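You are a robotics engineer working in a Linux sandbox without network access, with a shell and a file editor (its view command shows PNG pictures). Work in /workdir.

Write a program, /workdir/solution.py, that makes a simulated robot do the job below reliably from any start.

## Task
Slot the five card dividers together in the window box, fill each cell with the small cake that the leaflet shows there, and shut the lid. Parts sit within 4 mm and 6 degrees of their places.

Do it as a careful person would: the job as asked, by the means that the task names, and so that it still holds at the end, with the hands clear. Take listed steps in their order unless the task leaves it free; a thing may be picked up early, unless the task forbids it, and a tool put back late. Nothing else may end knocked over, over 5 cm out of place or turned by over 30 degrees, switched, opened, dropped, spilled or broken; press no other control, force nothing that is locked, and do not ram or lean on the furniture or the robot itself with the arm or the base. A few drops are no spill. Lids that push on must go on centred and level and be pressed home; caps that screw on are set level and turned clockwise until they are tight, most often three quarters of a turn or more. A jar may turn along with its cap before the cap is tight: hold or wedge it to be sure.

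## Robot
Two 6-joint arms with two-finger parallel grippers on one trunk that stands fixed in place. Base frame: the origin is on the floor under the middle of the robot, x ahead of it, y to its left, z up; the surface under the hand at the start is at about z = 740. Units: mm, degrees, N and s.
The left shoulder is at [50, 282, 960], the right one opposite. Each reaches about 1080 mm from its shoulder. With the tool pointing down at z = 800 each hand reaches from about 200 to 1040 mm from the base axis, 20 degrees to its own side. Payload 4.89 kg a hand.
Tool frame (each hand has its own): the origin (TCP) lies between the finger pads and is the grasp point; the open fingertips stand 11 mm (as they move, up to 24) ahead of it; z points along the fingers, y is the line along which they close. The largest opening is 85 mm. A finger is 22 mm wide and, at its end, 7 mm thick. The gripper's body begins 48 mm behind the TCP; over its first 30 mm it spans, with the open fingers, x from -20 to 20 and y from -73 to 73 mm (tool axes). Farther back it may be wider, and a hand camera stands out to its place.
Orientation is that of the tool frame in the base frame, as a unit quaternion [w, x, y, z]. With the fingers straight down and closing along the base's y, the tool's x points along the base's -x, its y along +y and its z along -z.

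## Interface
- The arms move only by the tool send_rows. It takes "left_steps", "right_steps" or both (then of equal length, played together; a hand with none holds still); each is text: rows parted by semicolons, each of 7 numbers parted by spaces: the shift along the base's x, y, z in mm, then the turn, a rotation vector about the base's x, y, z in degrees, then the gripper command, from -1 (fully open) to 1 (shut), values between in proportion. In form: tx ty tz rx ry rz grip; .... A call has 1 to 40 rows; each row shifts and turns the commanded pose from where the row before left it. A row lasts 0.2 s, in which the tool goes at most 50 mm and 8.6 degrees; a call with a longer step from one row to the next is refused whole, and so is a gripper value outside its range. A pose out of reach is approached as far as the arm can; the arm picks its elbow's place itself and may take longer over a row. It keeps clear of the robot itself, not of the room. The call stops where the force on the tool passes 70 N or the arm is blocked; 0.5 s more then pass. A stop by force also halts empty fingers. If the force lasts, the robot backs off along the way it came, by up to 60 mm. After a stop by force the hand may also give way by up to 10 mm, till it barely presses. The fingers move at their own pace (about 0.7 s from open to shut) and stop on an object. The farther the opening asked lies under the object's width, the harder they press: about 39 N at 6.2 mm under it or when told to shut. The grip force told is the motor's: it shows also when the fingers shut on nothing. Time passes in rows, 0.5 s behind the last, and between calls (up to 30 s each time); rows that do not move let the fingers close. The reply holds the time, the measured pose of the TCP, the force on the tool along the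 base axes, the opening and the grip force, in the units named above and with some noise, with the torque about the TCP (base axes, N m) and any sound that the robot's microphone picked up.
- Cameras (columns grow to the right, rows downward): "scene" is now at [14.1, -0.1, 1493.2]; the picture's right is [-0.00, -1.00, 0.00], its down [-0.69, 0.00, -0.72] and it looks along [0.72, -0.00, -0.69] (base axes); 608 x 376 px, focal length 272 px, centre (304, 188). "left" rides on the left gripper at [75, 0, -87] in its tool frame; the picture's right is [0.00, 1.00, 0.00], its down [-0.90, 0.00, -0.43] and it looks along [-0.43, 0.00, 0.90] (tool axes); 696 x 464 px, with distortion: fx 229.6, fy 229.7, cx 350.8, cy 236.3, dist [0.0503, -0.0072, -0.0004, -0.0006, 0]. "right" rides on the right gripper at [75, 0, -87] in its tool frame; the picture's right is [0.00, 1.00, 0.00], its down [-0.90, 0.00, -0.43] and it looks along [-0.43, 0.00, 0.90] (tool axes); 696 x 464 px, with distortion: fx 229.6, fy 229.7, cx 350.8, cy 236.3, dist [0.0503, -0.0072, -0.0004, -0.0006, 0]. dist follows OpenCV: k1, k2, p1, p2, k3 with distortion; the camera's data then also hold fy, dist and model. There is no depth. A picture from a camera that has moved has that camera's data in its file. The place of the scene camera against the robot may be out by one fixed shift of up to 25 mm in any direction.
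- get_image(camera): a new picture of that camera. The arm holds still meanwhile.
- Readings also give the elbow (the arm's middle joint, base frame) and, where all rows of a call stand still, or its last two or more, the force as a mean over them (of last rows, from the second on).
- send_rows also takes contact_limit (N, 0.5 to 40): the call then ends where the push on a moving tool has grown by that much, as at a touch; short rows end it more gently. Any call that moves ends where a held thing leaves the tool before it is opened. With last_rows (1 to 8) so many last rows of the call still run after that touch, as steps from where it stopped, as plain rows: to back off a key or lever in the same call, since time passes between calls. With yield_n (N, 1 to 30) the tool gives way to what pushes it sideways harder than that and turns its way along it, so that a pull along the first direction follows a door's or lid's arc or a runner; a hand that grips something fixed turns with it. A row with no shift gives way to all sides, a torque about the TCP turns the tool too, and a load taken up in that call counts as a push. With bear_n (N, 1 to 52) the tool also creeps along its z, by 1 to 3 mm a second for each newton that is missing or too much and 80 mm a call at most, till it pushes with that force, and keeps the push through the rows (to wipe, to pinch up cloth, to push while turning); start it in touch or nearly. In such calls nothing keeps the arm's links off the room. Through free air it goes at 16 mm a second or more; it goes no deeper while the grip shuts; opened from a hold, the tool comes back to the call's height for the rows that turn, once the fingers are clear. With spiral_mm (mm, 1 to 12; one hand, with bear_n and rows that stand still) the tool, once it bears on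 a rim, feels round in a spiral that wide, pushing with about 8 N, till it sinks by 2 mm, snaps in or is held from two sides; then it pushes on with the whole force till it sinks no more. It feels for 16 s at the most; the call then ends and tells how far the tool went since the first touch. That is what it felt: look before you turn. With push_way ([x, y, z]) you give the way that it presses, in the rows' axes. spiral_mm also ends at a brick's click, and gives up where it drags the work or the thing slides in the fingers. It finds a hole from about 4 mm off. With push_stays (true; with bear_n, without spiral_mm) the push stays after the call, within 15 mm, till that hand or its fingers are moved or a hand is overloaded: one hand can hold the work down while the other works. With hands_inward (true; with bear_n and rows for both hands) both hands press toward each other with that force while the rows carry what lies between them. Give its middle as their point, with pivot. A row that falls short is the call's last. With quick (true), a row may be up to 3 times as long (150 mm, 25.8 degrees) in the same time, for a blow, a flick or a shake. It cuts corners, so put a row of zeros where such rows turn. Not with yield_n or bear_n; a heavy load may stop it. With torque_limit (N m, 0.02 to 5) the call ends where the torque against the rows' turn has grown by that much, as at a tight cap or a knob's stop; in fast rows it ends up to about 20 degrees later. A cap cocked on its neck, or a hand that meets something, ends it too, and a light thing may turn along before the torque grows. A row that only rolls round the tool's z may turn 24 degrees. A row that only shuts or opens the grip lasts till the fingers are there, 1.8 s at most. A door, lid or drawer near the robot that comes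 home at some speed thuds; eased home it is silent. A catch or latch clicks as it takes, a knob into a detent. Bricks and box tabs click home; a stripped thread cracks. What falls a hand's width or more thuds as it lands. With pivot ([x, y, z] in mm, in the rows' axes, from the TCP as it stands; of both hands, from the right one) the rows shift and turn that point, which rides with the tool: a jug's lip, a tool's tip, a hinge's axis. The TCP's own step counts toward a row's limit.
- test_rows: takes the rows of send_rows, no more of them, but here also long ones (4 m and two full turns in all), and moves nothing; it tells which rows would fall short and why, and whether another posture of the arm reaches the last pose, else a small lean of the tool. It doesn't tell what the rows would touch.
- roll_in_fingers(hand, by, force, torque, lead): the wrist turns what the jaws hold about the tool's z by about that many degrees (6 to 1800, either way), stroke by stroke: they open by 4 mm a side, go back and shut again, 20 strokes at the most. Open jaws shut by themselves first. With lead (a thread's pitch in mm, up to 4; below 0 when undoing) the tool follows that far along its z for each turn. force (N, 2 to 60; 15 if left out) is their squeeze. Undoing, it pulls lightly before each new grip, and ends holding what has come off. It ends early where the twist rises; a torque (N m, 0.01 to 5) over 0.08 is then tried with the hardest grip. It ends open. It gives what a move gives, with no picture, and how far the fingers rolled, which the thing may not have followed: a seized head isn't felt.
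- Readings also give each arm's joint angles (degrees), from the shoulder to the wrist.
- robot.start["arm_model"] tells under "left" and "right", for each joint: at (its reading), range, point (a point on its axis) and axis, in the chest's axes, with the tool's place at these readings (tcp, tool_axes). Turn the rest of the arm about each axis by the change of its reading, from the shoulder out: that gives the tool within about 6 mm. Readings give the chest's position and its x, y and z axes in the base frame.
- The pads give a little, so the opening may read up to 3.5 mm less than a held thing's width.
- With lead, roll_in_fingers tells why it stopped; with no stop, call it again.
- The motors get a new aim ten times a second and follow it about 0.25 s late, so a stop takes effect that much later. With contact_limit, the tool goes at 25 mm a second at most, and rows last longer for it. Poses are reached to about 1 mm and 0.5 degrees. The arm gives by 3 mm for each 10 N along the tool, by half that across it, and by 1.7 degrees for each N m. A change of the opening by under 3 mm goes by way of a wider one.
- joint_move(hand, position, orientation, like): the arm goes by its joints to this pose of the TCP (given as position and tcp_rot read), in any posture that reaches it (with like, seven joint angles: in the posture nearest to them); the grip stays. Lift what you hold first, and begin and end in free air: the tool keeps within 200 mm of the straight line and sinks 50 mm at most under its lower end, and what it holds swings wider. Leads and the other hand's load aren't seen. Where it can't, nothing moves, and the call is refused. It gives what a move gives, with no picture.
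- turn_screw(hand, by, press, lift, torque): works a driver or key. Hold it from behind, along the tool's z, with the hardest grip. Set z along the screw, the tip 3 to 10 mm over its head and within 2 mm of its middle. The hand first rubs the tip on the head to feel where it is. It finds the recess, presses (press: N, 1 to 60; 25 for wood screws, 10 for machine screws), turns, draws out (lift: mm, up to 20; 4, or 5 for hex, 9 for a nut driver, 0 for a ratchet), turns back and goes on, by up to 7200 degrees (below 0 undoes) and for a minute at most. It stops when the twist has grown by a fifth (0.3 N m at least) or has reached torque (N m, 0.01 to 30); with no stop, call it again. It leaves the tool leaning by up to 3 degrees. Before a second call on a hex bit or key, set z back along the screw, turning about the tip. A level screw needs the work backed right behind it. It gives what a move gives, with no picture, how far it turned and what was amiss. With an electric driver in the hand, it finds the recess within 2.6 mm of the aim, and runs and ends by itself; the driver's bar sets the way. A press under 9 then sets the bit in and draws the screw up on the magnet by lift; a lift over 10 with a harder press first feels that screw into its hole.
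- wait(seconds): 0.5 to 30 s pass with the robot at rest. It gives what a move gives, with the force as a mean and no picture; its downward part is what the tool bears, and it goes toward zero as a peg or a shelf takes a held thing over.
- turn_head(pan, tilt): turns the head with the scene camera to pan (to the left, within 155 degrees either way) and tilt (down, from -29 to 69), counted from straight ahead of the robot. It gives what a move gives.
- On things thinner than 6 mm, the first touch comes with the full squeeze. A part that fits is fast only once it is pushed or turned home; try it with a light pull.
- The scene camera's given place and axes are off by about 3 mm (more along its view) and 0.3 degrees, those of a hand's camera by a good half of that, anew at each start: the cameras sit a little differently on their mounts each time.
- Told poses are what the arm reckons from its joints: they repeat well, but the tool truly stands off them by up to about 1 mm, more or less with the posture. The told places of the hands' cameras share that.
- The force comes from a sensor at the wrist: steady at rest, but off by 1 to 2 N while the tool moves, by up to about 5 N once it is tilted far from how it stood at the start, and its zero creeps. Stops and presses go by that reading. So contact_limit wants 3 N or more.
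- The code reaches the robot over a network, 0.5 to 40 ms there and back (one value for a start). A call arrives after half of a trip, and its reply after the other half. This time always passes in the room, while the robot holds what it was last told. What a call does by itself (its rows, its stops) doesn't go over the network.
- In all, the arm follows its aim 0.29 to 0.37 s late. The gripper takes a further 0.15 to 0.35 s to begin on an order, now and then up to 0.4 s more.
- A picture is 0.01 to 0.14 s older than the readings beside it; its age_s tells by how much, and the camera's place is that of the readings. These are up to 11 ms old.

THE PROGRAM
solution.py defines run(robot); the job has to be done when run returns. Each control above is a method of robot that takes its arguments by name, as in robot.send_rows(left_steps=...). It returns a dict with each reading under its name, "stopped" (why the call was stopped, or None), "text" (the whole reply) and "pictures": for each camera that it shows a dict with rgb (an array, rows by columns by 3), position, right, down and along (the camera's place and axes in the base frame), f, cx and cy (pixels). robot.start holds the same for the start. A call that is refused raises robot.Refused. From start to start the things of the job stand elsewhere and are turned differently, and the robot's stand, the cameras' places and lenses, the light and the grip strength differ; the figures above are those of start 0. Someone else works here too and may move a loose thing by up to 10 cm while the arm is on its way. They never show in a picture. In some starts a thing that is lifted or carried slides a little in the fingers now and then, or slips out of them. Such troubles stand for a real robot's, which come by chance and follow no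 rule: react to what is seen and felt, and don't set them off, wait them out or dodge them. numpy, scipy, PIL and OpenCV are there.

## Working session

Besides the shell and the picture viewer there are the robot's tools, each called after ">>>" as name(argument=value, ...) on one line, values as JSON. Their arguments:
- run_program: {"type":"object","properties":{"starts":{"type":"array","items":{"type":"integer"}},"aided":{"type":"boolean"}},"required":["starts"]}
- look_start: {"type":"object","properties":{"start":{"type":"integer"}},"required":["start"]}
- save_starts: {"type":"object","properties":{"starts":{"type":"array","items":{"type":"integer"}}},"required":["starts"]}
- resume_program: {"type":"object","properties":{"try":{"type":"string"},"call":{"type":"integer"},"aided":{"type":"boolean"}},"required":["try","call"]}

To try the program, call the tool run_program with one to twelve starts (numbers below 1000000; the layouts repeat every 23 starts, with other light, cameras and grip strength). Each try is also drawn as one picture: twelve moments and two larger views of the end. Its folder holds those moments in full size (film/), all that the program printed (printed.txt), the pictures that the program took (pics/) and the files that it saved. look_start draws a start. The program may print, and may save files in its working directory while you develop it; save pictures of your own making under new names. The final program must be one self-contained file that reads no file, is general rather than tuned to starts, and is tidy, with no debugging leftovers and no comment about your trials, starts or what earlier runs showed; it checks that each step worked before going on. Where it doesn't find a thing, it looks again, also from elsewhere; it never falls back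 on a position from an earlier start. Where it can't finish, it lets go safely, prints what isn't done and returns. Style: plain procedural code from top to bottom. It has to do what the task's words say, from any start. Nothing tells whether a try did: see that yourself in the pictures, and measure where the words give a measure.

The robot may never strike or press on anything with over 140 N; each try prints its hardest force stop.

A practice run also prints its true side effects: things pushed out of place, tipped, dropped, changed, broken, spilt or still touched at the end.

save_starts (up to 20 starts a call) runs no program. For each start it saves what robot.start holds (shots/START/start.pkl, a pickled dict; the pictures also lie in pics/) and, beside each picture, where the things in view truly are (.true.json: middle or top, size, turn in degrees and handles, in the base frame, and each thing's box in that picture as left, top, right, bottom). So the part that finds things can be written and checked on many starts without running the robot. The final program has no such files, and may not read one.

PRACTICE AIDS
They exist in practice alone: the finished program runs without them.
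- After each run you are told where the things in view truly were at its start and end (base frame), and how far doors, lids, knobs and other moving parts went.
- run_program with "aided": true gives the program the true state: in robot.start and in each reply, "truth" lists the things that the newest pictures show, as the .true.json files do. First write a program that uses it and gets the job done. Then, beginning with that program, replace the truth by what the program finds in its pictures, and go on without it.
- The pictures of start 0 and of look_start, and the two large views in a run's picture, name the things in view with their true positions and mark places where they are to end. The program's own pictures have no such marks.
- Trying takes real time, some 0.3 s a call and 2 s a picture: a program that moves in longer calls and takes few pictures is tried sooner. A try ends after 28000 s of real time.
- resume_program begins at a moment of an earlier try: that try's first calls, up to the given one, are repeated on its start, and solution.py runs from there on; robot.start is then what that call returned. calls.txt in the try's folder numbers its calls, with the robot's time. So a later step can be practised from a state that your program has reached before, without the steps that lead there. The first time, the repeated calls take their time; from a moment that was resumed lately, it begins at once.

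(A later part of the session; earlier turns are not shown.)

```bash
cd /workdir && cat dev/p0_head.py dev/p1_geom.py dev/p2_clear.py dev/p3_move.py
```

```text
"""Packs a window box: slots in five card dividers, sets ten small cakes as the leaflet shows, shuts the lid.

Lengths are in mm, angles in degrees, all in the robot's base frame unless said otherwise.
A tool pose is (x, y, z, yaw, pitch): the fingers always close along a level line, yaw turns the tool about the
vertical, and pitch leans it about the closing line (0 is straight down, positive points it away from its camera).
The box frame has x along the box, y toward the hinge and z up from the table's base frame zero.
"""
import cv2
import numpy as np
from scipy import ndimage, optimize
from scipy.spatial.transform import Rotation

TABLE_Z = 740.0
BOARD_Z = TABLE_Z + 12.0
FLOOR_Z = BOARD_Z + 2.5
RIM_Z = BOARD_Z + 46.0
BOX_X, BOX_Y, WALL = 152.5, 63.5, 2.5
LID_LENGTH, LID_SKIRT, LID_OPEN = 131.0, 19.0, 127.0
LONG_CARD, SHORT_CARD, CARD_HEIGHT, CARD_THICK = 298.0, 120.0, 28.0, 3.0
SLOTS = (-90.0, -30.0, 30.0, 90.0)
CAKE_HEIGHT, CAKE_RADIUS = 38.0, 21.5
KINDS = ("steamed", "sesame", "coconut", "chocolate", "yam")
SIDE = {"left": 1.0, "right": -1.0}
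OTHER = {"left": "right", "right": "left"}

state = {}


class Trouble(Exception):
    """A step did not work."""


# ---------------------------------------------------------------- geometry

def turn_z(angle):
    c, s = np.cos(np.radians(angle)), np.sin(np.radians(angle))
    return np.array([[c, -s, 0.0], [s, c, 0.0], [0.0, 0.0, 1.0]])


def heading(angle):
    return turn_z(angle)[:, 0]


def wrap(angle):
    return (angle + 180.0) % 360.0 - 180.0


def to_world(frame, points):
    """Points of a level frame (x, y, yaw) in the base frame."""
    return np.asarray(points, float) @ turn_z(frame[2]).T + [frame[0], frame[1], 0.0]


def to_frame(frame, points):
    return (np.asarray(points, float) - [frame[0], frame[1], 0.0]) @ turn_z(frame[2])


def into_frames(frames, points):
    """The x and y of points (columns) in each of many level frames (rows)."""
    offset = np.asarray(points, float)[None, :, :2] - frames[:, None, :2]
    c, s = np.cos(np.radians(frames[:, 2:])), np.sin(np.radians(frames[:, 2:]))
    return np.stack([c * offset[..., 0] + s * offset[..., 1], c * offset[..., 1] - s * offset[..., 0]], -1)


def out_of_frames(frames, points):
    """The base frame's x and y of points (columns) that are given in each of many level frames (rows)."""
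    x, y = np.asarray(points, float).T[:2]
    c, s = np.cos(np.radians(frames[:, 2:])), np.sin(np.radians(frames[:, 2:]))
    return np.stack([frames[:, :1] + c * x - s * y, frames[:, 1:2] + s * x + c * y], -1)


def outside(points, low, high):
    """How far level points lie outside a rectangle; negative inside it."""
    beyond = np.maximum(np.subtract(low, points), np.subtract(points, high))
    return np.linalg.norm(np.maximum(beyond, 0.0), axis=-1) + np.minimum(beyond.max(-1), 0.0)


def combinations(*choices):
    """Every way to take one of each, as rows."""
    return np.stack(np.meshgrid(*choices, indexing="ij"), -1).reshape(-1, len(choices)).astype(float)


def tool_axes(poses):
    """Rotation matrices, whose columns are the tool's axes, of one tool pose or of many."""
    yaw, pitch = np.radians(np.asarray(poses)[..., 3]), np.radians(np.asarray(poses)[..., 4])
    cy, sy, cp, sp = np.cos(yaw), np.sin(yaw), np.cos(pitch), np.sin(pitch)
    x = np.stack([-cy * cp, -sy * cp, -sp], -1)
    y = np.stack([-sy, cy, 0.0 * cy], -1)
    z = np.stack([cy * sp, sy * sp, -cp], -1)
    return np.stack([x, y, z], -1)


def raised(pose, height):
    return np.asarray(pose, float) + [0.0, 0.0, height, 0.0, 0.0]


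def backed(pose, distance):
    """The pose drawn back along the fingers."""
    pose = np.array(pose, float)
    pose[..., :3] -= tool_axes(pose)[..., 2] * distance
    return pose


def between(waypoints, step=12.0, turn=5.0):
    """Poses along straight lines through the waypoints, the first one included."""
    poses = [np.array(waypoints[:1], float)]
    for a, b in zip(waypoints[:-1], waypoints[1:]):
        change = np.asarray(b, float) - a
        count = int(max(1, np.ceil(np.linalg.norm(change[:3]) / step), np.ceil(np.linalg.norm(change[3:]) / turn)))
        poses.append(a + change * np.linspace(0, 1, count + 1)[1:, None])
    return np.vstack(poses)


# ---------------------------------------------------------------- the arms' reach

SHOULDER_X, SHOULDER_Y, SHOULDER_Z = 60.0, 420.0, 960.0
UPPER_ARM, FOREARM, WRIST_ASIDE, WRIST_LINK, WRIST_TO_TCP = 425.0, 392.0, 134.0, 100.0, 242.0


def arm_shape(hand, poses):
    """How the arm stands at tool poses: spare reach, wrist roll, nearness to a straight wrist, joint places."""
    poses = np.atleast_2d(poses)
    axes = tool_axes(poses)
    shoulder = np.array([SHOULDER_X, SIDE[hand] * SHOULDER_Y, SHOULDER_Z])
    wrist = poses[:, :3] - WRIST_TO_TCP * axes[:, :, 2]
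    away = wrist - shoulder
    radius = np.maximum(np.hypot(away[:, 0], away[:, 1]), WRIST_ASIDE + 1.0)
    swing = np.arctan2(away[:, 1], away[:, 0]) + SIDE[hand] * np.arcsin(WRIST_ASIDE / radius)
    outward = np.stack([np.cos(swing), np.sin(swing), 0.0 * swing], -1)
    across = np.stack([-np.sin(swing), np.cos(swing), 0.0 * swing], -1)
    link = np.cross(axes[:, :, 2], across)
    bend = np.linalg.norm(link, axis=1)
    link /= np.maximum(bend, 1e-6)[:, None]
    inner = wrist - WRIST_LINK * link
    forearm_end = inner + SIDE[hand] * (WRIST_ASIDE - 7.0) * across
    out, up = ((inner - shoulder) * outward).sum(1), inner[:, 2] - SHOULDER_Z
    span = np.hypot(out, up)
    cosine = np.clip((UPPER_ARM ** 2 + span ** 2 - FOREARM ** 2) / (2 * UPPER_ARM * span), -1, 1)
    rise = np.arctan2(up, out) + np.arccos(cosine)
    elbow = shoulder + UPPER_ARM * (np.cos(rise)[:, None] * outward + np.sin(rise)[:, None] * [0, 0, 1.0])
    roll = np.degrees(np.arctan2((axes[:, :, 1] * -link).sum(1), -(axes[:, :, 0] * link).sum(1)))
    roll += 360.0 * np.round((poses[:, 3] - np.degrees(swing) - roll) / 360.0)
    return {"spare": UPPER_ARM + FOREARM - span, "span": span, "roll": roll, "bend": bend, "link_up": link[:, 2],
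            "link_out": (link * outward).sum(1), "wrist": wrist, "inner": inner, "forearm_end": forearm_end,
            "elbow": elbow}


def reachable(hand, poses, spare=6.0):
    shape = arm_shape(hand, poses)
    return ((shape["spare"] > spare) & (shape["span"] > 260.0) & (abs(shape["roll"]) < 166.0)
            & (shape["bend"] > 0.45) & (shape["link_out"] > -0.2))


# ---------------------------------------------------------------- clearance

def tip_lead(width):
    """How far the fingertips stand ahead of the TCP at this opening."""
    return np.sqrt(57.0 ** 2 - (width / 2 - 6.0) ** 2) - 33.0


def hand_balls(width):
    """The hand as balls (x, y, z, radius) in the tool frame."""
    tip, half, balls = tip_lead(width), width / 2, []
    for side in (-1, 1):
        for x in (-7.7, 0.0, 7.7):
            balls += [(x, side * (half + 3.2), tip - back, 3.5) for back in (3.2, 10, 18, 26, 34)]
        for x in (-2.5, 2.5):
            balls += [(x, side * (half + 6), tip - back, 6) for back in (11, 20, 29, 37)]
        for x in (-6.0, 6.0):
            balls += [(x, side * (half + 18), tip - 54, 14), (x, side * (0.5 * half + 36), tip / 2 - 64, 15)]
        balls += [(0, side * 52, -80, 21), (0, side * 22, -69, 21)]
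    balls += [(0, 0, z, 42) for z in (-110, -145, -180)] + [(-42, 0, -105, 24), (48, 0, -115, 22)]
    balls += [(88, y, z, 24) for y in (-10, 10) for z in (-82, -116)]
    return np.array(balls, float)


def block(frame, middle, half, lean=0.0):
    """An obstacle: a cuboid given in a level frame and leaned about that frame's x."""
    axes = turn_z(frame[2]) @ Rotation.from_euler("x", -lean, degrees=True).as_matrix()
    return to_world(frame, middle), axes, np.array(half, float)


def lid_point(x, along, above, angle):
    """A point of the lid in the box frame: so far from the hinge along the lid and so far outside its top."""
    c, s = np.cos(np.radians(angle)), np.sin(np.radians(angle))
    x, along, above = np.broadcast_arrays(x, along, above)
    return np.stack([x, BOX_Y - along * c + above * s, RIM_Z + 1.0 + along * s + above * c], -1)


def lid_blocks(box, angle):
    middle, side = LID_LENGTH / 2, LID_SKIRT / 2
    return [block(box, lid_point(0, middle, 0, angle), (BOX_X + 4, middle, 2), angle),
            block(box, lid_point(0, LID_LENGTH - 1, 1 - side, angle), (BOX_X + 4, 2, side + 1), angle),
            block(box, lid_point(BOX_X + 2, middle, 1 - side, angle), (2, middle, side + 1), angle),
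            block(box, lid_point(-BOX_X - 2, middle, 1 - side, angle), (2, middle, side + 1), angle)]


def wall_blocks(box):
    return [block(box, middle, half) for side in (-1, 1) for middle, half in (
        ((0, side * (BOX_Y - WALL / 2), RIM_Z - 23), (BOX_X, WALL / 2, 23)),
        ((side * (BOX_X - WALL / 2), 0, RIM_Z - 23), (WALL / 2, BOX_Y, 23)))]


def obstacles(skip=(), box=None):
    """All that is known to stand on the table, but for the things in skip ("box", "lid", "table" or records)."""
    def kept(thing):
        return not any(thing is other or (isinstance(thing, str) and thing == other) for other in skip)

    level = (0.0, 0.0, 0.0)
    blocks = [block(level, (1450, 0, 900), (300, 900, 400)), block(level, (800, 760, 1000), (600, 130, 600))]
    box = state.get("box") if box is None else box
    if kept("table"):
        blocks.append(block(level, (1100, 0, TABLE_Z - 50), (560, 900, 50)))
        if "board" in state:
            blocks.append(block(state["board"], (0, 0, TABLE_Z), (*state["board_half"], BOARD_Z - TABLE_Z)))
    if box is not None and kept("box"):
        blocks.append(block(box, (0, 0, RIM_Z - 23), (BOX_X, BOX_Y, 23)))
    if box is not None and kept("lid"):
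        blocks += lid_blocks(box, state["lid"])
    for card in state.get("cards", ()):
        if kept(card) and card["where"] == "rack":
            blocks.append(block(card["frame"], (0, 0, BOARD_Z + 14), (card["length"] / 2, 3, 14)))
        if kept("table") and card["where"] != "rack":
            blocks.append(block(card["frame"], (0, 0, BOARD_Z + 5), (card["length"] / 2, 8, 5)))
    for cake in state.get("cakes", ()):
        if kept(cake) and cake["where"] == "table":
            for yaw in (0.0, 45.0):
                blocks.append(block((*cake["middle"][:2], yaw), (0, 0, cake["middle"][2]), (19, 19, 21)))
    return blocks


def gaps(points, radii, blocks):
    """Least distance from balls (rows: poses, columns: balls) to the obstacles, for each row."""
    least = np.full(points.shape[0], 1e3)
    low, high = points.min((0, 1)) - 110.0, points.max((0, 1)) + 110.0
    for middle, axes, half in blocks:
        extent = abs(axes) @ half
        if np.any(middle + extent < low) or np.any(middle - extent > high):
            continue
        beyond = abs((points - middle) @ axes) - half
        distance = np.linalg.norm(np.maximum(beyond, 0), axis=-1) + np.minimum(beyond.max(-1), 0)
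        least = np.minimum(least, (distance - radii).min(1))
    return least


def clearance(hand, poses, width, blocks, load=None):
    """Room between the obstacles and the hand, its load (balls in the tool frame) and the wrist, at each pose."""
    poses = np.atleast_2d(poses)
    balls = hand_balls(width) if load is None else np.vstack([hand_balls(width), load])
    points = poses[:, None, :3] + balls[:, :3] @ tool_axes(poses).transpose(0, 2, 1)
    shape = arm_shape(hand, poses)
    wrist, inner, end, elbow = (shape[name] for name in ("wrist", "inner", "forearm_end", "elbow"))
    arm = np.stack([wrist, 1.25 * wrist - 0.25 * inner, inner, (inner + end) / 2, end, 0.7 * end + 0.3 * elbow], 1)
    return gaps(np.concatenate([points, arm], 1), np.append(balls[:, 3], [62, 50, 66, 50, 62, 50]), blocks)


def room_along(hand, paths, widths, blocks):
    """The least clearance along each path (rows: paths, columns: poses); -1000 where the arm does not reach."""
    paths = np.asarray(paths, float)
    room = np.full(len(paths), -1e3)
    rows = np.flatnonzero(reachable(hand, paths.reshape(-1, 5), 8.0).reshape(paths.shape[:2]).all(1))
    room[rows] = 1e3
    for column, width in enumerate(np.broadcast_to(widths, paths.shape[1])):
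        rows = rows[room[rows] > 0.0]
        if len(rows):
            room[rows] = np.minimum(room[rows], clearance(hand, paths[rows, column], width, blocks))
    return room


# ---------------------------------------------------------------- moving

def measured(hand):
    """The TCP's place and axes as last read."""
    reading = state["reading"]
    w, x, y, z = reading[hand + "_tcp_rot"]
    return np.array(reading[hand + "_position"], float), Rotation.from_quat([x, y, z, w]).as_matrix()


def take_measured_pose(hand):
    """Notes where the tool stands as the pose from which it goes on."""
    place, axes = measured(hand)
    old_yaw = state["pose"][hand][3]
    yaw = old_yaw + wrap(np.degrees(np.arctan2(-axes[0, 1], axes[1, 1])) - old_yaw)
    pitch = np.degrees(np.arctan2(axes[:, 2] @ heading(yaw), -axes[2, 2]))
    state["pose"][hand] = np.array([*place, yaw, pitch])


def begin(robot):
    state.clear()
    state.update(robot=robot, reading=robot.start, pose={}, width={}, load={}, held={}, mount={}, white={},
                 lid=LID_OPEN, cards=[], cakes=[])
    for hand in SIDE:
        state["pose"][hand] = np.zeros(5)
        state["width"][hand] = 85.0
        state["load"][hand] = state["held"][hand] = None
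        state["mount"][hand] = np.zeros(3)
        take_measured_pose(hand)


def send(hand, steps, **options):
    """Plays rows of shifts and turns with the hand's opening. Returns why the robot stopped short, or None."""
    command = float(np.clip(1.0 - state["width"][hand] / 42.5, -1.0, 1.0))
    rows = "; ".join(" ".join("%.4f" % value for value in (*step, command)) for step in steps)
    state["reading"] = state["robot"].send_rows(**{hand + "_steps": rows}, **options)
    return state["reading"]["stopped"]


def play(hand, poses, **options):
    """One row for each pose. Returns why the robot stopped short, or None."""
    for first in range(0, len(poses), 40):
        (place, axes), steps = measured(hand), []
        for pose in poses[first:first + 40]:
            steps.append([*(pose[:3] - place), *Rotation.from_matrix(tool_axes(pose) @ axes.T).as_rotvec(degrees=True)])
            place, axes = pose[:3], tool_axes(pose)
        stop = send(hand, steps, **options)
        state["pose"][hand] = np.array(pose, float)
        if not stop and (np.linalg.norm(measured(hand)[0] - place) > 7.0 or np.linalg.norm(measured(hand)[1] - axes) > 0.04):
            stop = "it fell short"
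        if stop:
            take_measured_pose(hand)
            return stop
    return None


def grip_force(hand):
    return state["reading"][hand + "_grip_force"]


def opening(hand):
    return state["reading"][hand + "_gripper_width"]


def push_on(hand):
    return np.array(state["reading"][hand + "_contact_force"], float)


def glide(hand, waypoints, step=40.0, turn=6.5):
    """Goes through the waypoints on straight lines; a stop on the way is trouble."""
    poses = between([state["pose"][hand], *waypoints], step, turn)[1:]
    stop = play(hand, poses)
    if stop:
        raise Trouble("the %s hand was stopped: %s" % (hand, stop))


def feel(hand, goal, limit, step=2.0):
    """Creeps to the goal or to a touch. Tells whether it touched."""
    return play(hand, between([state["pose"][hand], goal], step, 1.0)[1:], contact_limit=limit) is not None


def set_opening(hand, width):
    """Moves the fingers and waits till they rest."""
    state["width"][hand] = width
    for _ in range(4):
        stop = send(hand, np.zeros((1, 6)))
        if not stop and (abs(opening(hand) - width) < 1.6 or grip_force(hand) > 1.0):
            break


def within_reach(hand, pose, spare=15.0):
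    """The pose, drawn toward the shoulder as far as the arm needs."""
    pose = np.array(pose, float)
    inward = np.array([SHOULDER_X, SIDE[hand] * SHOULDER_Y]) - pose[:2]
    for _ in range(4):
        pose[:2] += inward / np.linalg.norm(inward) * max(0.0, spare - arm_shape(hand, pose)["spare"][0]) * 1.15
    return pose


def plan_route(hand, start, goal, width, blocks, load=None):
    """Waypoints from start to goal through free air, as low as is safe; None if there are none."""
    ends = clearance(hand, [start, goal], width, blocks, load)

    def spare(waypoints, first, last):
        """The room to spare over a margin that grows from what the two ends have."""
        poses = between(waypoints, 15.0, 6.0)
        if not reachable(hand, poses[1:], 3.0).all():
            return -1e3
        way = np.append(0.0, np.cumsum(np.linalg.norm(np.diff(poses * [1, 1, 1, 2, 2], axis=0), axis=1)))
        room = clearance(hand, poses, width, blocks, load)
        margin = np.minimum(24.0, np.minimum(first + 0.2 * way, last + 0.2 * (way[-1] - way)))
        return np.min(room - margin) if room.min() > min(5.0, ends.min() - 1.0) else -1e3

    def way_up(pose, room, height):
        rise = max(0.0, height - pose[2])
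        tops = [raised(pose, rise), backed(pose, rise / max(0.5, np.cos(np.radians(pose[4]))))]
        tops += [tops[0] + [*(20.0 + 0.4 * rise) * heading(yaw), 0, 0] for yaw in range(0, 360, 45)]
        return best_of([within_reach(hand, top) for top in tops], lambda top: spare([pose, top], room, 24.0))[0]

    def routes():
        yield [goal]
        for height in (830, 860, 890, 930, 970, 1010, 1060, 1120):
            up, down = way_up(start, ends[0], height), way_up(goal, ends[1], height)
            yield [up, down, goal]
            yield [up, *(within_reach(hand, [*via[:4], 0.0], 40.0) for via in (up, down)), down, goal]

    route, left = best_of(routes(), lambda route: spare([start, *route], *ends))
    return route if left > -1e3 else None


def best_of(choices, spare):
    """The first choice with next to no lack of room, else the one that lacks least; and its room to spare."""
    best = (None, -1e9)
    for choice in choices:
        best = max(best, (choice, spare(choice)), key=lambda pair: pair[1])
        if best[1] > -2.5:
            break
    return best


def rest_pose(hand):
    return np.array([450.0, SIDE[hand] * 320.0, 1060.0, 0.0, 0.0])


def travel(hand, goal, width=None, skip=(), alone=True):
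    """Goes to the goal round all known things, with the other hand out of the way."""
    other = OTHER[hand]
    if alone and np.linalg.norm(state["pose"][other] - rest_pose(other)) > 20.0:
        travel(other, rest_pose(other), alone=False)
    start, goal = state["pose"][hand], np.asarray(goal, float)
    widest = state["width"][hand] if width is None else max(width, state["width"][hand])
    route = plan_route(hand, start, goal, widest, obstacles(skip), state["load"][hand])
    if route is None:
        raise Trouble("the %s hand finds no way to %s" % (hand, np.round(goal)))
    if width is not None:
        state["width"][hand] = width
    poses, corner = [], start
    for via in route:
        if np.linalg.norm(via - corner) > 0.01:
            poses += [*between([corner, via], 40.0, 6.8)[1:], via]
        corner = via
    stop = play(hand, poses or [goal])
    if stop:
        raise Trouble("the %s hand was stopped: %s" % (hand, stop))
    if np.linalg.norm(measured(hand)[0] - goal[:3]) > 1.5:
        glide(hand, [goal, goal])
```

```bash
cd /workdir && cat dev/p8_look.py dev/p9_act.py
```

```text
# ---------------------------------------------------------------- looking round

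CAMERA, SIGHT = np.array([75.0, 0.0, -87.0]), np.array([-0.26, 0.0, 0.966])
SURVEYS = (((740, 380, 1010, 0, 10), (890, 380, 1010, 0, 10), (880, 120, 1010, 0, 10), (740, 120, 1010, 0, 10)),
           ((700, 470, 980, 30, 0), (880, 470, 980, 30, 25), (930, 250, 980, -30, 25), (900, 20, 980, -40, 25),
            (720, 20, 980, -60, 5), (680, 250, 980, 0, 0)))


def look(hand):
    shot = state["robot"].get_image(camera=hand)["pictures"][hand]
    return make_view(hand, shot, measured(hand), opening(hand))


def views_of(target, distance, count):
    """Pictures of a point: one from as steeply above as can be, the others from directions far apart."""
    turns = combinations(np.arange(-150.0, 151.0, 30.0), (-15.0, 0.0, 15.0, 25.0))
    poses, blocks = np.column_stack([np.zeros((len(turns), 3)), turns]), obstacles()
    poses[:, :3] = target - tool_axes(poses) @ (CAMERA + distance * SIGHT)
    good = {hand: room_along(hand, poses[:, None], 85.0, blocks) > 15.0 for hand in SIDE}
    hand = max(SIDE, key=lambda hand: good[hand].sum())
    if not good[hand].any():
        raise Trouble("no hand gets a view of %s" % np.round(target))
    poses = poses[good[hand]]
    ways, views = tool_axes(poses) @ SIGHT, []
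    lines = target - ways[:, None] * np.linspace(30.0, distance, 12)[:, None]
    costs = 0.001 * abs(poses[:, 3]) + 0.5 * (gaps(lines, 12.0, lid_blocks(state["box"], state["lid"])) < 0.0)
    merits, apart = -3.0 * ways[:, 2], np.full(len(poses), 2.0)
    for _ in range(count):
        best = np.argmax(merits - costs)
        travel(hand, poses[best], 85.0)
        views.append(look(hand))
        merits = apart = np.minimum(apart, np.linalg.norm(ways - ways[best], axis=1))
    return views


def survey(stations):
    """Pictures of the table by both hands, from these poses of the left hand and their mirror images."""
    views = []
    for hand, side in SIDE.items():
        own = []
        for station in stations:
            travel(hand, within_reach(hand, np.multiply(station, (1, side, 1, side, 1))), 85.0)
            own.append(look(hand))
        if hand not in state["white"]:
            calibrate_camera(hand, own)
        views += own
    return views


def read_leaflet():
    """Notes which kind of cake the leaflet shows in each cell."""
    for x, y, z in ((930, -70, 1060), (930, 70, 1060), (960, -260, 1020), (960, 260, 1020), (990, -140, 990),
                    (990, 40, 990), (900, -400, 1080), (900, 400, 1080)):
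        hand = "left" if y > 0 else "right"
        travel(hand, within_reach(hand, (x, y, z, 0.0, 40.0)), 85.0)
        for kinds, miss in map(read_panel, leaflet_panels(look(hand))):
            if miss < 0.1:
                state["kinds"] = kinds
                return
    raise Trouble("the leaflet cannot be read")


def settled(views, cake):
    """A nearly upright cake stands on the board or on the table, or it leans on the board's edge."""
    if tilt_of(cake) > 45.0:
        return cake
    local = to_frame(state["board"], cake["middle"])[:2]
    beyond = abs(local) - state["board_half"]
    ways = [(ground(cake["middle"]) + CAKE_HEIGHT / 2, UP)]
    if -8.0 < beyond.max() < 30.0:
        outward = turn_z(state["board"][2])[:2, beyond.argmax()] * np.sign(local[beyond.argmax()])
        ways = [(TABLE_Z + CAKE_HEIGHT / 2, UP), (BOARD_Z + CAKE_HEIGHT / 2, UP),
                (TABLE_Z + rest_height(LEANING), leaned(LEANING * outward))]
    near = nearest_views(views, cake["middle"], 4)
    fits = [fit_level(near, dict(cake, middle=np.append(cake["middle"][:2], z), axis=axis)) for z, axis in ways]
    return max(fits, key=lambda fit: fit["quality"])


def cakes_at(where):
    return [cake for cake in state["cakes"] if cake["where"] == where]


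def note_cakes(views):
    """Notes the cakes that are not yet in their cells. Tells whether all ten are known."""
    state["cakes"] = cakes = cakes_at("cell")
    found = [settled(views, cake) for cake in find_cakes(views)]
    for cake in sorted(found, key=lambda cake: cake["kind"] is None):
        if len(cakes) < len(CELLS) and (cake["kind"] is None or sum(cake["kind"] == c["kind"] for c in cakes) < 2):
            cakes.append(cake)
    return len(cakes) == len(CELLS)


def look_round():
    """Finds the board, the box, the cards and the cakes, from more places if need be."""
    views = []
    for stations in SURVEYS:
        views += survey(stations)
        board = (state["board"], state["board_half"]) if "board" in state else find_board(views)
        box = find_box(views)
        if board is None or box is None:
            continue
        state["board"], state["board_half"] = board
        note_box(box)
        state["cards"] = state["cards"] or find_cards(views)
        if state["cards"] and note_cakes(views):
            return
    if not state["cards"]:
        raise Trouble("the box and the dividers are not all to be seen")


def note_box(box):
    """Notes where the box stands, and with it the cakes in it."""
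    old = state.get("box", box)
    state["box"] = np.array([*box[:2], old[2] + wrap(box[2] - old[2])])
    for cake in cakes_at("cell"):
        cake["middle"] = to_world(box, to_frame(old, cake["middle"]))


def follow_box(views, spread=4.0):
    """Corrects the box's place from its rim in these views."""
    box, quality = fit_frame(views, rim_pairs(), state["box"], spread, spread / 3.0)
    if quality < 0.15:
        raise Trouble("the box is not where it was")
    note_box(box)


def inspect(cake):
    """Looks at a cake on the table from three sides, and notes how it lies and of which kind it is."""
    views = views_of(cake["middle"], 220.0, 3)
    cake["where"] = "sought"
    found = [fit for fit in find_cakes(views, cake["middle"]) if apart_from(fit["middle"], cakes_at("table"))]
    if found:
        nearest = min(found, key=lambda fit: np.linalg.norm(fit["middle"] - cake["middle"]))
        cake.update(settled(views, nearest))
    cake["where"] = "table"
    if not found:
        raise Trouble("a cake is not where it was")


# ---------------------------------------------------------------- handling the cakes

def holds(hand):
    """Whether something keeps the fingers apart."""
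    return grip_force(hand) > 1.0 and opening(hand) > 1.2


def release(hand, width):
    set_opening(hand, width)
    state["load"][hand] = state["held"][hand] = None


def follow_cake(cake, hand):
    """How far the cake stands from where it was noted, as far as this hand's camera can tell."""
    view = look(hand)
    seen = fit_level([view], cake, 6.0) if cake["kind"] else fit_cup([view], cake["middle"])
    shift, sight = seen["middle"] - cake["middle"], cake["middle"] - view["place"]
    if tilt_of(cake) > 10.0 or np.linalg.norm(sight[:2]) > -sight[2]:
        across = view["tool"][1][:, 1]
        shift = across * (shift @ across) * (cake["kind"] is not None)
    if np.linalg.norm(shift) > 9.0 or seen["quality"] < (0.45 if cake["kind"] else -1.0):
        raise Trouble("a cake is not where it was")
    cake["middle"] = cake["middle"] + shift
    return np.append(shift, (0.0, 0.0))


def lift_cake(cake, hand, height):
    """Closes the fingers gently on the cake and lifts it."""
    grip = state["pose"][hand]
    set_opening(hand, CAKE_HOLD)
    if not holds(hand):
        raise Trouble("the fingers closed on no cake")
    cake["where"], cake["grip"] = "hand", grip
    state["held"][hand] = cake
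    state["load"][hand] = np.array([[*(cake["middle"] - grip[:3]) @ tool_axes(grip), 25.0]])
    glide(hand, [raised(grip, height)], 14.0)


def take_cake(cake, hand, grip):
    travel(hand, backed(grip, 70.0), CAKE_OPENING)
    for back in (30.0, 0.0):
        grip = grip + follow_cake(cake, hand)
        glide(hand, [backed(grip, back)], 12.0)
    lift_cake(cake, hand, 40.0)


def put_cake(cake, hand, drop):
    """Sets the held cake down on the table or the board."""
    travel(hand, raised(drop, 40.0))
    glide(hand, [raised(drop, 8.0)], 12.0)
    feel(hand, drop, 4.0, 1.5)
    axis, offset = (cake["axis"], cake["middle"] - cake["grip"][:3]) @ tool_axes(cake["grip"])
    axis = tool_axes(drop) @ axis
    cake.update(where="table", middle=drop[:3] + tool_axes(drop) @ offset, axis=UP if axis[2] > 0.77 else axis)
    release(hand, CAKE_OPENING)
    glide(hand, [backed(state["pose"][hand], 70.0)], 14.0)


def shift_cake(cake, boxes, fetchers=tuple(SIDE)):
    """Moves a cake to a free place clear of the box's frames, and turns it toward upright on the way."""
    inspect(cake)
    plan = plan_shift(cake, boxes, fetchers)
    if plan is None:
        raise Trouble("a cake lies where no hand can take it")
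    hand, grip, drop = plan
    take_cake(cake, hand, grip)
    put_cake(cake, hand, drop)
    inspect(cake)


def stand_cakes_up():
    for _ in range(4 * len(CELLS)):
        toppled = [cake for cake in cakes_at("table") if tilt_of(cake) > 10.0]
        if not toppled:
            return
        shift_cake(min(toppled, key=tilt_of), [state["box"]])
    raise Trouble("the toppled cakes do not stay upright")


def lower_cake(cake, hand, cell):
    """Sets the held cake in the middle of its cell."""
    travel(hand, raised(cell_pose(hand, cell, state["box"]), 60.0))
    view = look(hand)
    follow_box([view])
    place, axes = measured(hand)
    carried = dict(cake, middle=place + axes @ state["load"][hand][0, :3])
    seen = fit_level([view], carried, 4.0)
    slide = (seen["middle"] - carried["middle"]) @ heading(state["pose"][hand][3])
    if not holds(hand) or seen["quality"] < 0.5 or abs(slide) > 3.5:
        raise Trouble("the cake has slid in the fingers")
    pose = cell_pose(hand, cell, state["box"], state["pose"][hand][3])
    pose[:3] -= heading(pose[3]) * np.clip(0.6 * slide, -1.5, 1.5)
    glide(hand, [raised(pose, 60.0), raised(pose, 32.0)], 10.0)
    if feel(hand, pose, 4.0, 2.0) and state["pose"][hand][2] > pose[2] + 4.0:
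        glide(hand, [raised(pose, 60.0)], 10.0)
        raise Trouble("the cake does not go down into its cell")
    cake.update(where="cell", cell=cell, middle=to_world(state["box"], CELLS[cell]), axis=UP)
    release(hand, CELL_OPENING)
    glide(hand, [raised(pose, 15.0)], 4.0)
    glide(hand, [raised(pose, 60.0)], 14.0)
    view = look(hand)
    follow_box([view])
    cake.update(fit_level([view], cake, 4.0))


def fill_cell(cell):
    """Brings a cake of the kind that the leaflet shows to a cell, by way of the table if one hand cannot."""
    for _ in range(4):
        if any(cake["cell"] == cell for cake in cakes_at("cell")):
            return
        stand_cakes_up()
        hands = cell_hands(cell, state["box"])
        cakes = [cake for cake in cakes_at("table") if cake["kind"] == state["kinds"][cell]]
        if not cakes or not hands:
            raise Trouble("no %s cake can be brought to its cell" % state["kinds"][cell])
        ways = [(cake, *grip) for cake in cakes if (grip := plain_grip(cake, hands))]
        if ways:
            cake, hand, grip = ways[0]
            take_cake(cake, hand, grip)
            lower_cake(cake, hand, cell)
        else:
            shift_cake(cakes[0], [state["box"]], hands)
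    raise Trouble("no cake gets within reach of its cell")


# ---------------------------------------------------------------- handling the box and the cards

def drag_box(goal):
    """Slides the box by a wall to the goal."""
    plan = plan_drag(state["box"], goal)
    if plan is None:
        raise Trouble("no hand can slide the box")
    hand, wall, grip = plan
    travel(hand, raised(drag_path(state["box"], goal, wall, grip, 2)[0], 45.0), WALL_OPENING)
    follow_box([look(hand)])
    path = drag_path(state["box"], goal, wall, grip, 12)
    glide(hand, [raised(path[0], 45.0), raised(path[0], 18.0)], 12.0)
    if feel(hand, path[0], 5.0, 3.0):
        raise Trouble("the fingers do not get over the box's wall")
    set_opening(hand, 0.0)
    if not holds(hand):
        raise Trouble("the fingers closed on no wall")
    glide(hand, path[1:], 10.0, 3.0)
    note_box(goal)
    set_opening(hand, WALL_OPENING)
    glide(hand, [raised(path[-1], 45.0)], 12.0)
    follow_box([look(hand)], 9.0)


def bring_box_near():
    """Slides the box to where the arms reach all of it, after clearing the cakes out of its way."""
    for _ in range(3):
        plan = plan_box()
        if plan is None:
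            raise Trouble("there is no place at which the arms reach the whole box")
        goal, blocking = plan
        if np.allclose(goal, state["box"]):
            return
        for cake in blocking:
            shift_cake(cake, np.linspace(state["box"], goal, 8))
        drag_box(goal)
        if workable(state["box"]):
            return
    raise Trouble("the box does not get within reach")


def take_card(card, hand, grip):
    tips = BOARD_Z + CARD_HEIGHT - CARD_GRIP_DEPTH
    travel(hand, raised(pinch(card["frame"], tips, grip), 60.0), CARD_OPENING + 22.0)
    frame, quality = fit_frame([look(hand)], card_pairs(card["length"], BOARD_Z + CARD_HEIGHT, False), card["frame"],
                               4.0, 0.5)
    if quality < 0.1:
        raise Trouble("a divider is not where it was")
    card["frame"][:2] = to_world(card["frame"], to_frame(card["frame"], frame) * (0, 1, 0))[:2]
    pose = pinch(card["frame"], tips, grip)
    set_opening(hand, CARD_OPENING)
    glide(hand, [raised(pose, 60.0), raised(pose, 18.0)], 14.0)
    if feel(hand, pose, 5.0, 3.0):
        raise Trouble("the fingers do not get over a divider")
    set_opening(hand, 0.0)
    if not holds(hand):
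        raise Trouble("the fingers closed on no divider")
    spine = to_world(card["frame"], combinations(np.linspace(-0.46, 0.46, 13) * card["length"], [0], [BOARD_Z + 14]))
    state["load"][hand] = np.column_stack([(spine - pose[:3]) @ tool_axes(pose), np.full(len(spine), 14.0)])
    card["where"], card["grip"], state["held"][hand] = "hand", pose, card
    glide(hand, [raised(pose, 20.0)], 5.0)
    glide(hand, [raised(pose, 60.0)], 14.0)


def lower_card(card, hand, grip, turn, twist):
    """Brings the held card askew under the rim, turns it straight and feels it down into its slots."""
    def path():
        return card_path(card, seat(card, state["box"]) + [0.0, 0.0, turn], grip, twist)

    travel(hand, path()[0])
    follow_box([look(hand)])
    over, under, straight, _ = path()
    glide(hand, [over])
    if feel(hand, under, 4.0, 2.5):
        raise Trouble("the divider meets the box's rim")
    glide(hand, [straight], 5.0, 2.0)
    follow_box([look(hand)])
    along = heading(straight[3])
    home = path()[3]
    home[:3] -= along * ((home[:3] - straight[:3]) @ along)
    for offset in (0.0, 1.2, -1.2, 2.4, -2.4):
        goal = home + np.append(offset * heading(home[3] + 90.0), (0.0, 0.0))
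        glide(hand, [[*goal[:2], straight[2], *goal[3:]]], 6.0)
        feel(hand, raised(goal, -2.0), 5.0, 1.5)
        if state["pose"][hand][2] < home[2] + 8.0:
            card["where"] = "box"
            release(hand, CARD_OPENING)
            glide(hand, [raised(goal, 55.0)], 12.0)
            return
    raise Trouble("the divider does not find its slots")


def set_card(card):
    if card["where"] == "box":
        return
    plan = plan_card(card, state["box"])
    if plan is None:
        raise Trouble("no hand can bring a divider to the box")
    hand, grip, turn, twist = plan
    take_card(card, hand, grip)
    lower_card(card, hand, grip, turn, twist)
    follow_box([look(hand)])


def shut_lid():
    plan = plan_lid(state["box"])
    if plan is None:
        raise Trouble("no hand reaches the lid")
    hand, grip = plan
    travel(hand, raised(lid_path(state["box"], grip, [state["lid"] + 8.0])[0], 30.0), LID_OPENING)
    follow_box([look(hand)])
    path = lid_path(state["box"], grip, np.arange(state["lid"] + 8.0, 5.9, -1.5))
    glide(hand, [raised(path[0], 30.0), path[0]], 8.0)
    glide(hand, path[1:])
    state["lid"] = 0.0
    shut = lid_path(state["box"], grip, [0.0])[0]
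    feel(hand, raised(shut, -4.0), 5.0, 1.0)
    glide(hand, [raised(shut, 30.0)], 8.0)


# ---------------------------------------------------------------- the job

def free_hand(hand):
    """Puts back what the hand still holds and draws it out of the work."""
    thing = state["held"][hand]
    if thing is not None and holds(hand) and "kind" in thing:
        glide(hand, [raised(state["pose"][hand], max(0.0, RIM_Z + 60.0 - state["pose"][hand][2]))], 10.0)
        drop = plan_drop(thing, hand, thing["grip"], thing["grip"][4], tilt_of(thing), [state["box"]], SIDE)
        put_cake(thing, hand, thing["grip"] if drop is None else drop)
    elif thing is not None and holds(hand):
        glide(hand, [raised(state["pose"][hand], max(0.0, RIM_Z + 55.0 - state["pose"][hand][2]))], 10.0)
        travel(hand, raised(thing["grip"], 40.0))
        feel(hand, thing["grip"], 5.0, 2.0)
        thing["where"] = "rack"
    elif thing is not None:
        thing["where"] = "lost"
    release(hand, {0.0: CARD_OPENING, CAKE_HOLD: CELL_OPENING}.get(state["width"][hand], state["width"][hand]))
    if state["pose"][hand][2] < RIM_Z + 60.0:
        glide(hand, [within_reach(hand, backed(state["pose"][hand], 60.0))], 10.0)


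def attempt(step, *things):
    """Does a step; after trouble it frees the hands, looks round anew and tries again."""
    for tries_left in range(4, -1, -1):
        try:
            return step(*things)
        except Trouble as trouble:
            print("Trouble:", trouble)
            for hand in SIDE:
                free_hand(hand)
            if not tries_left:
                raise
            look_round()


def run(robot):
    begin(robot)
    try:
        look_round()
        attempt(read_leaflet)
        attempt(bring_box_near)
        for card in state["cards"]:
            attempt(set_card, card)
        for cell in range(len(CELLS)):
            attempt(fill_cell, cell)
        attempt(shut_lid)
    except (Trouble, robot.Refused) as trouble:
        print("Not done:", trouble)
    for hand in SIDE:
        travel(hand, rest_pose(hand), alone=False)
```

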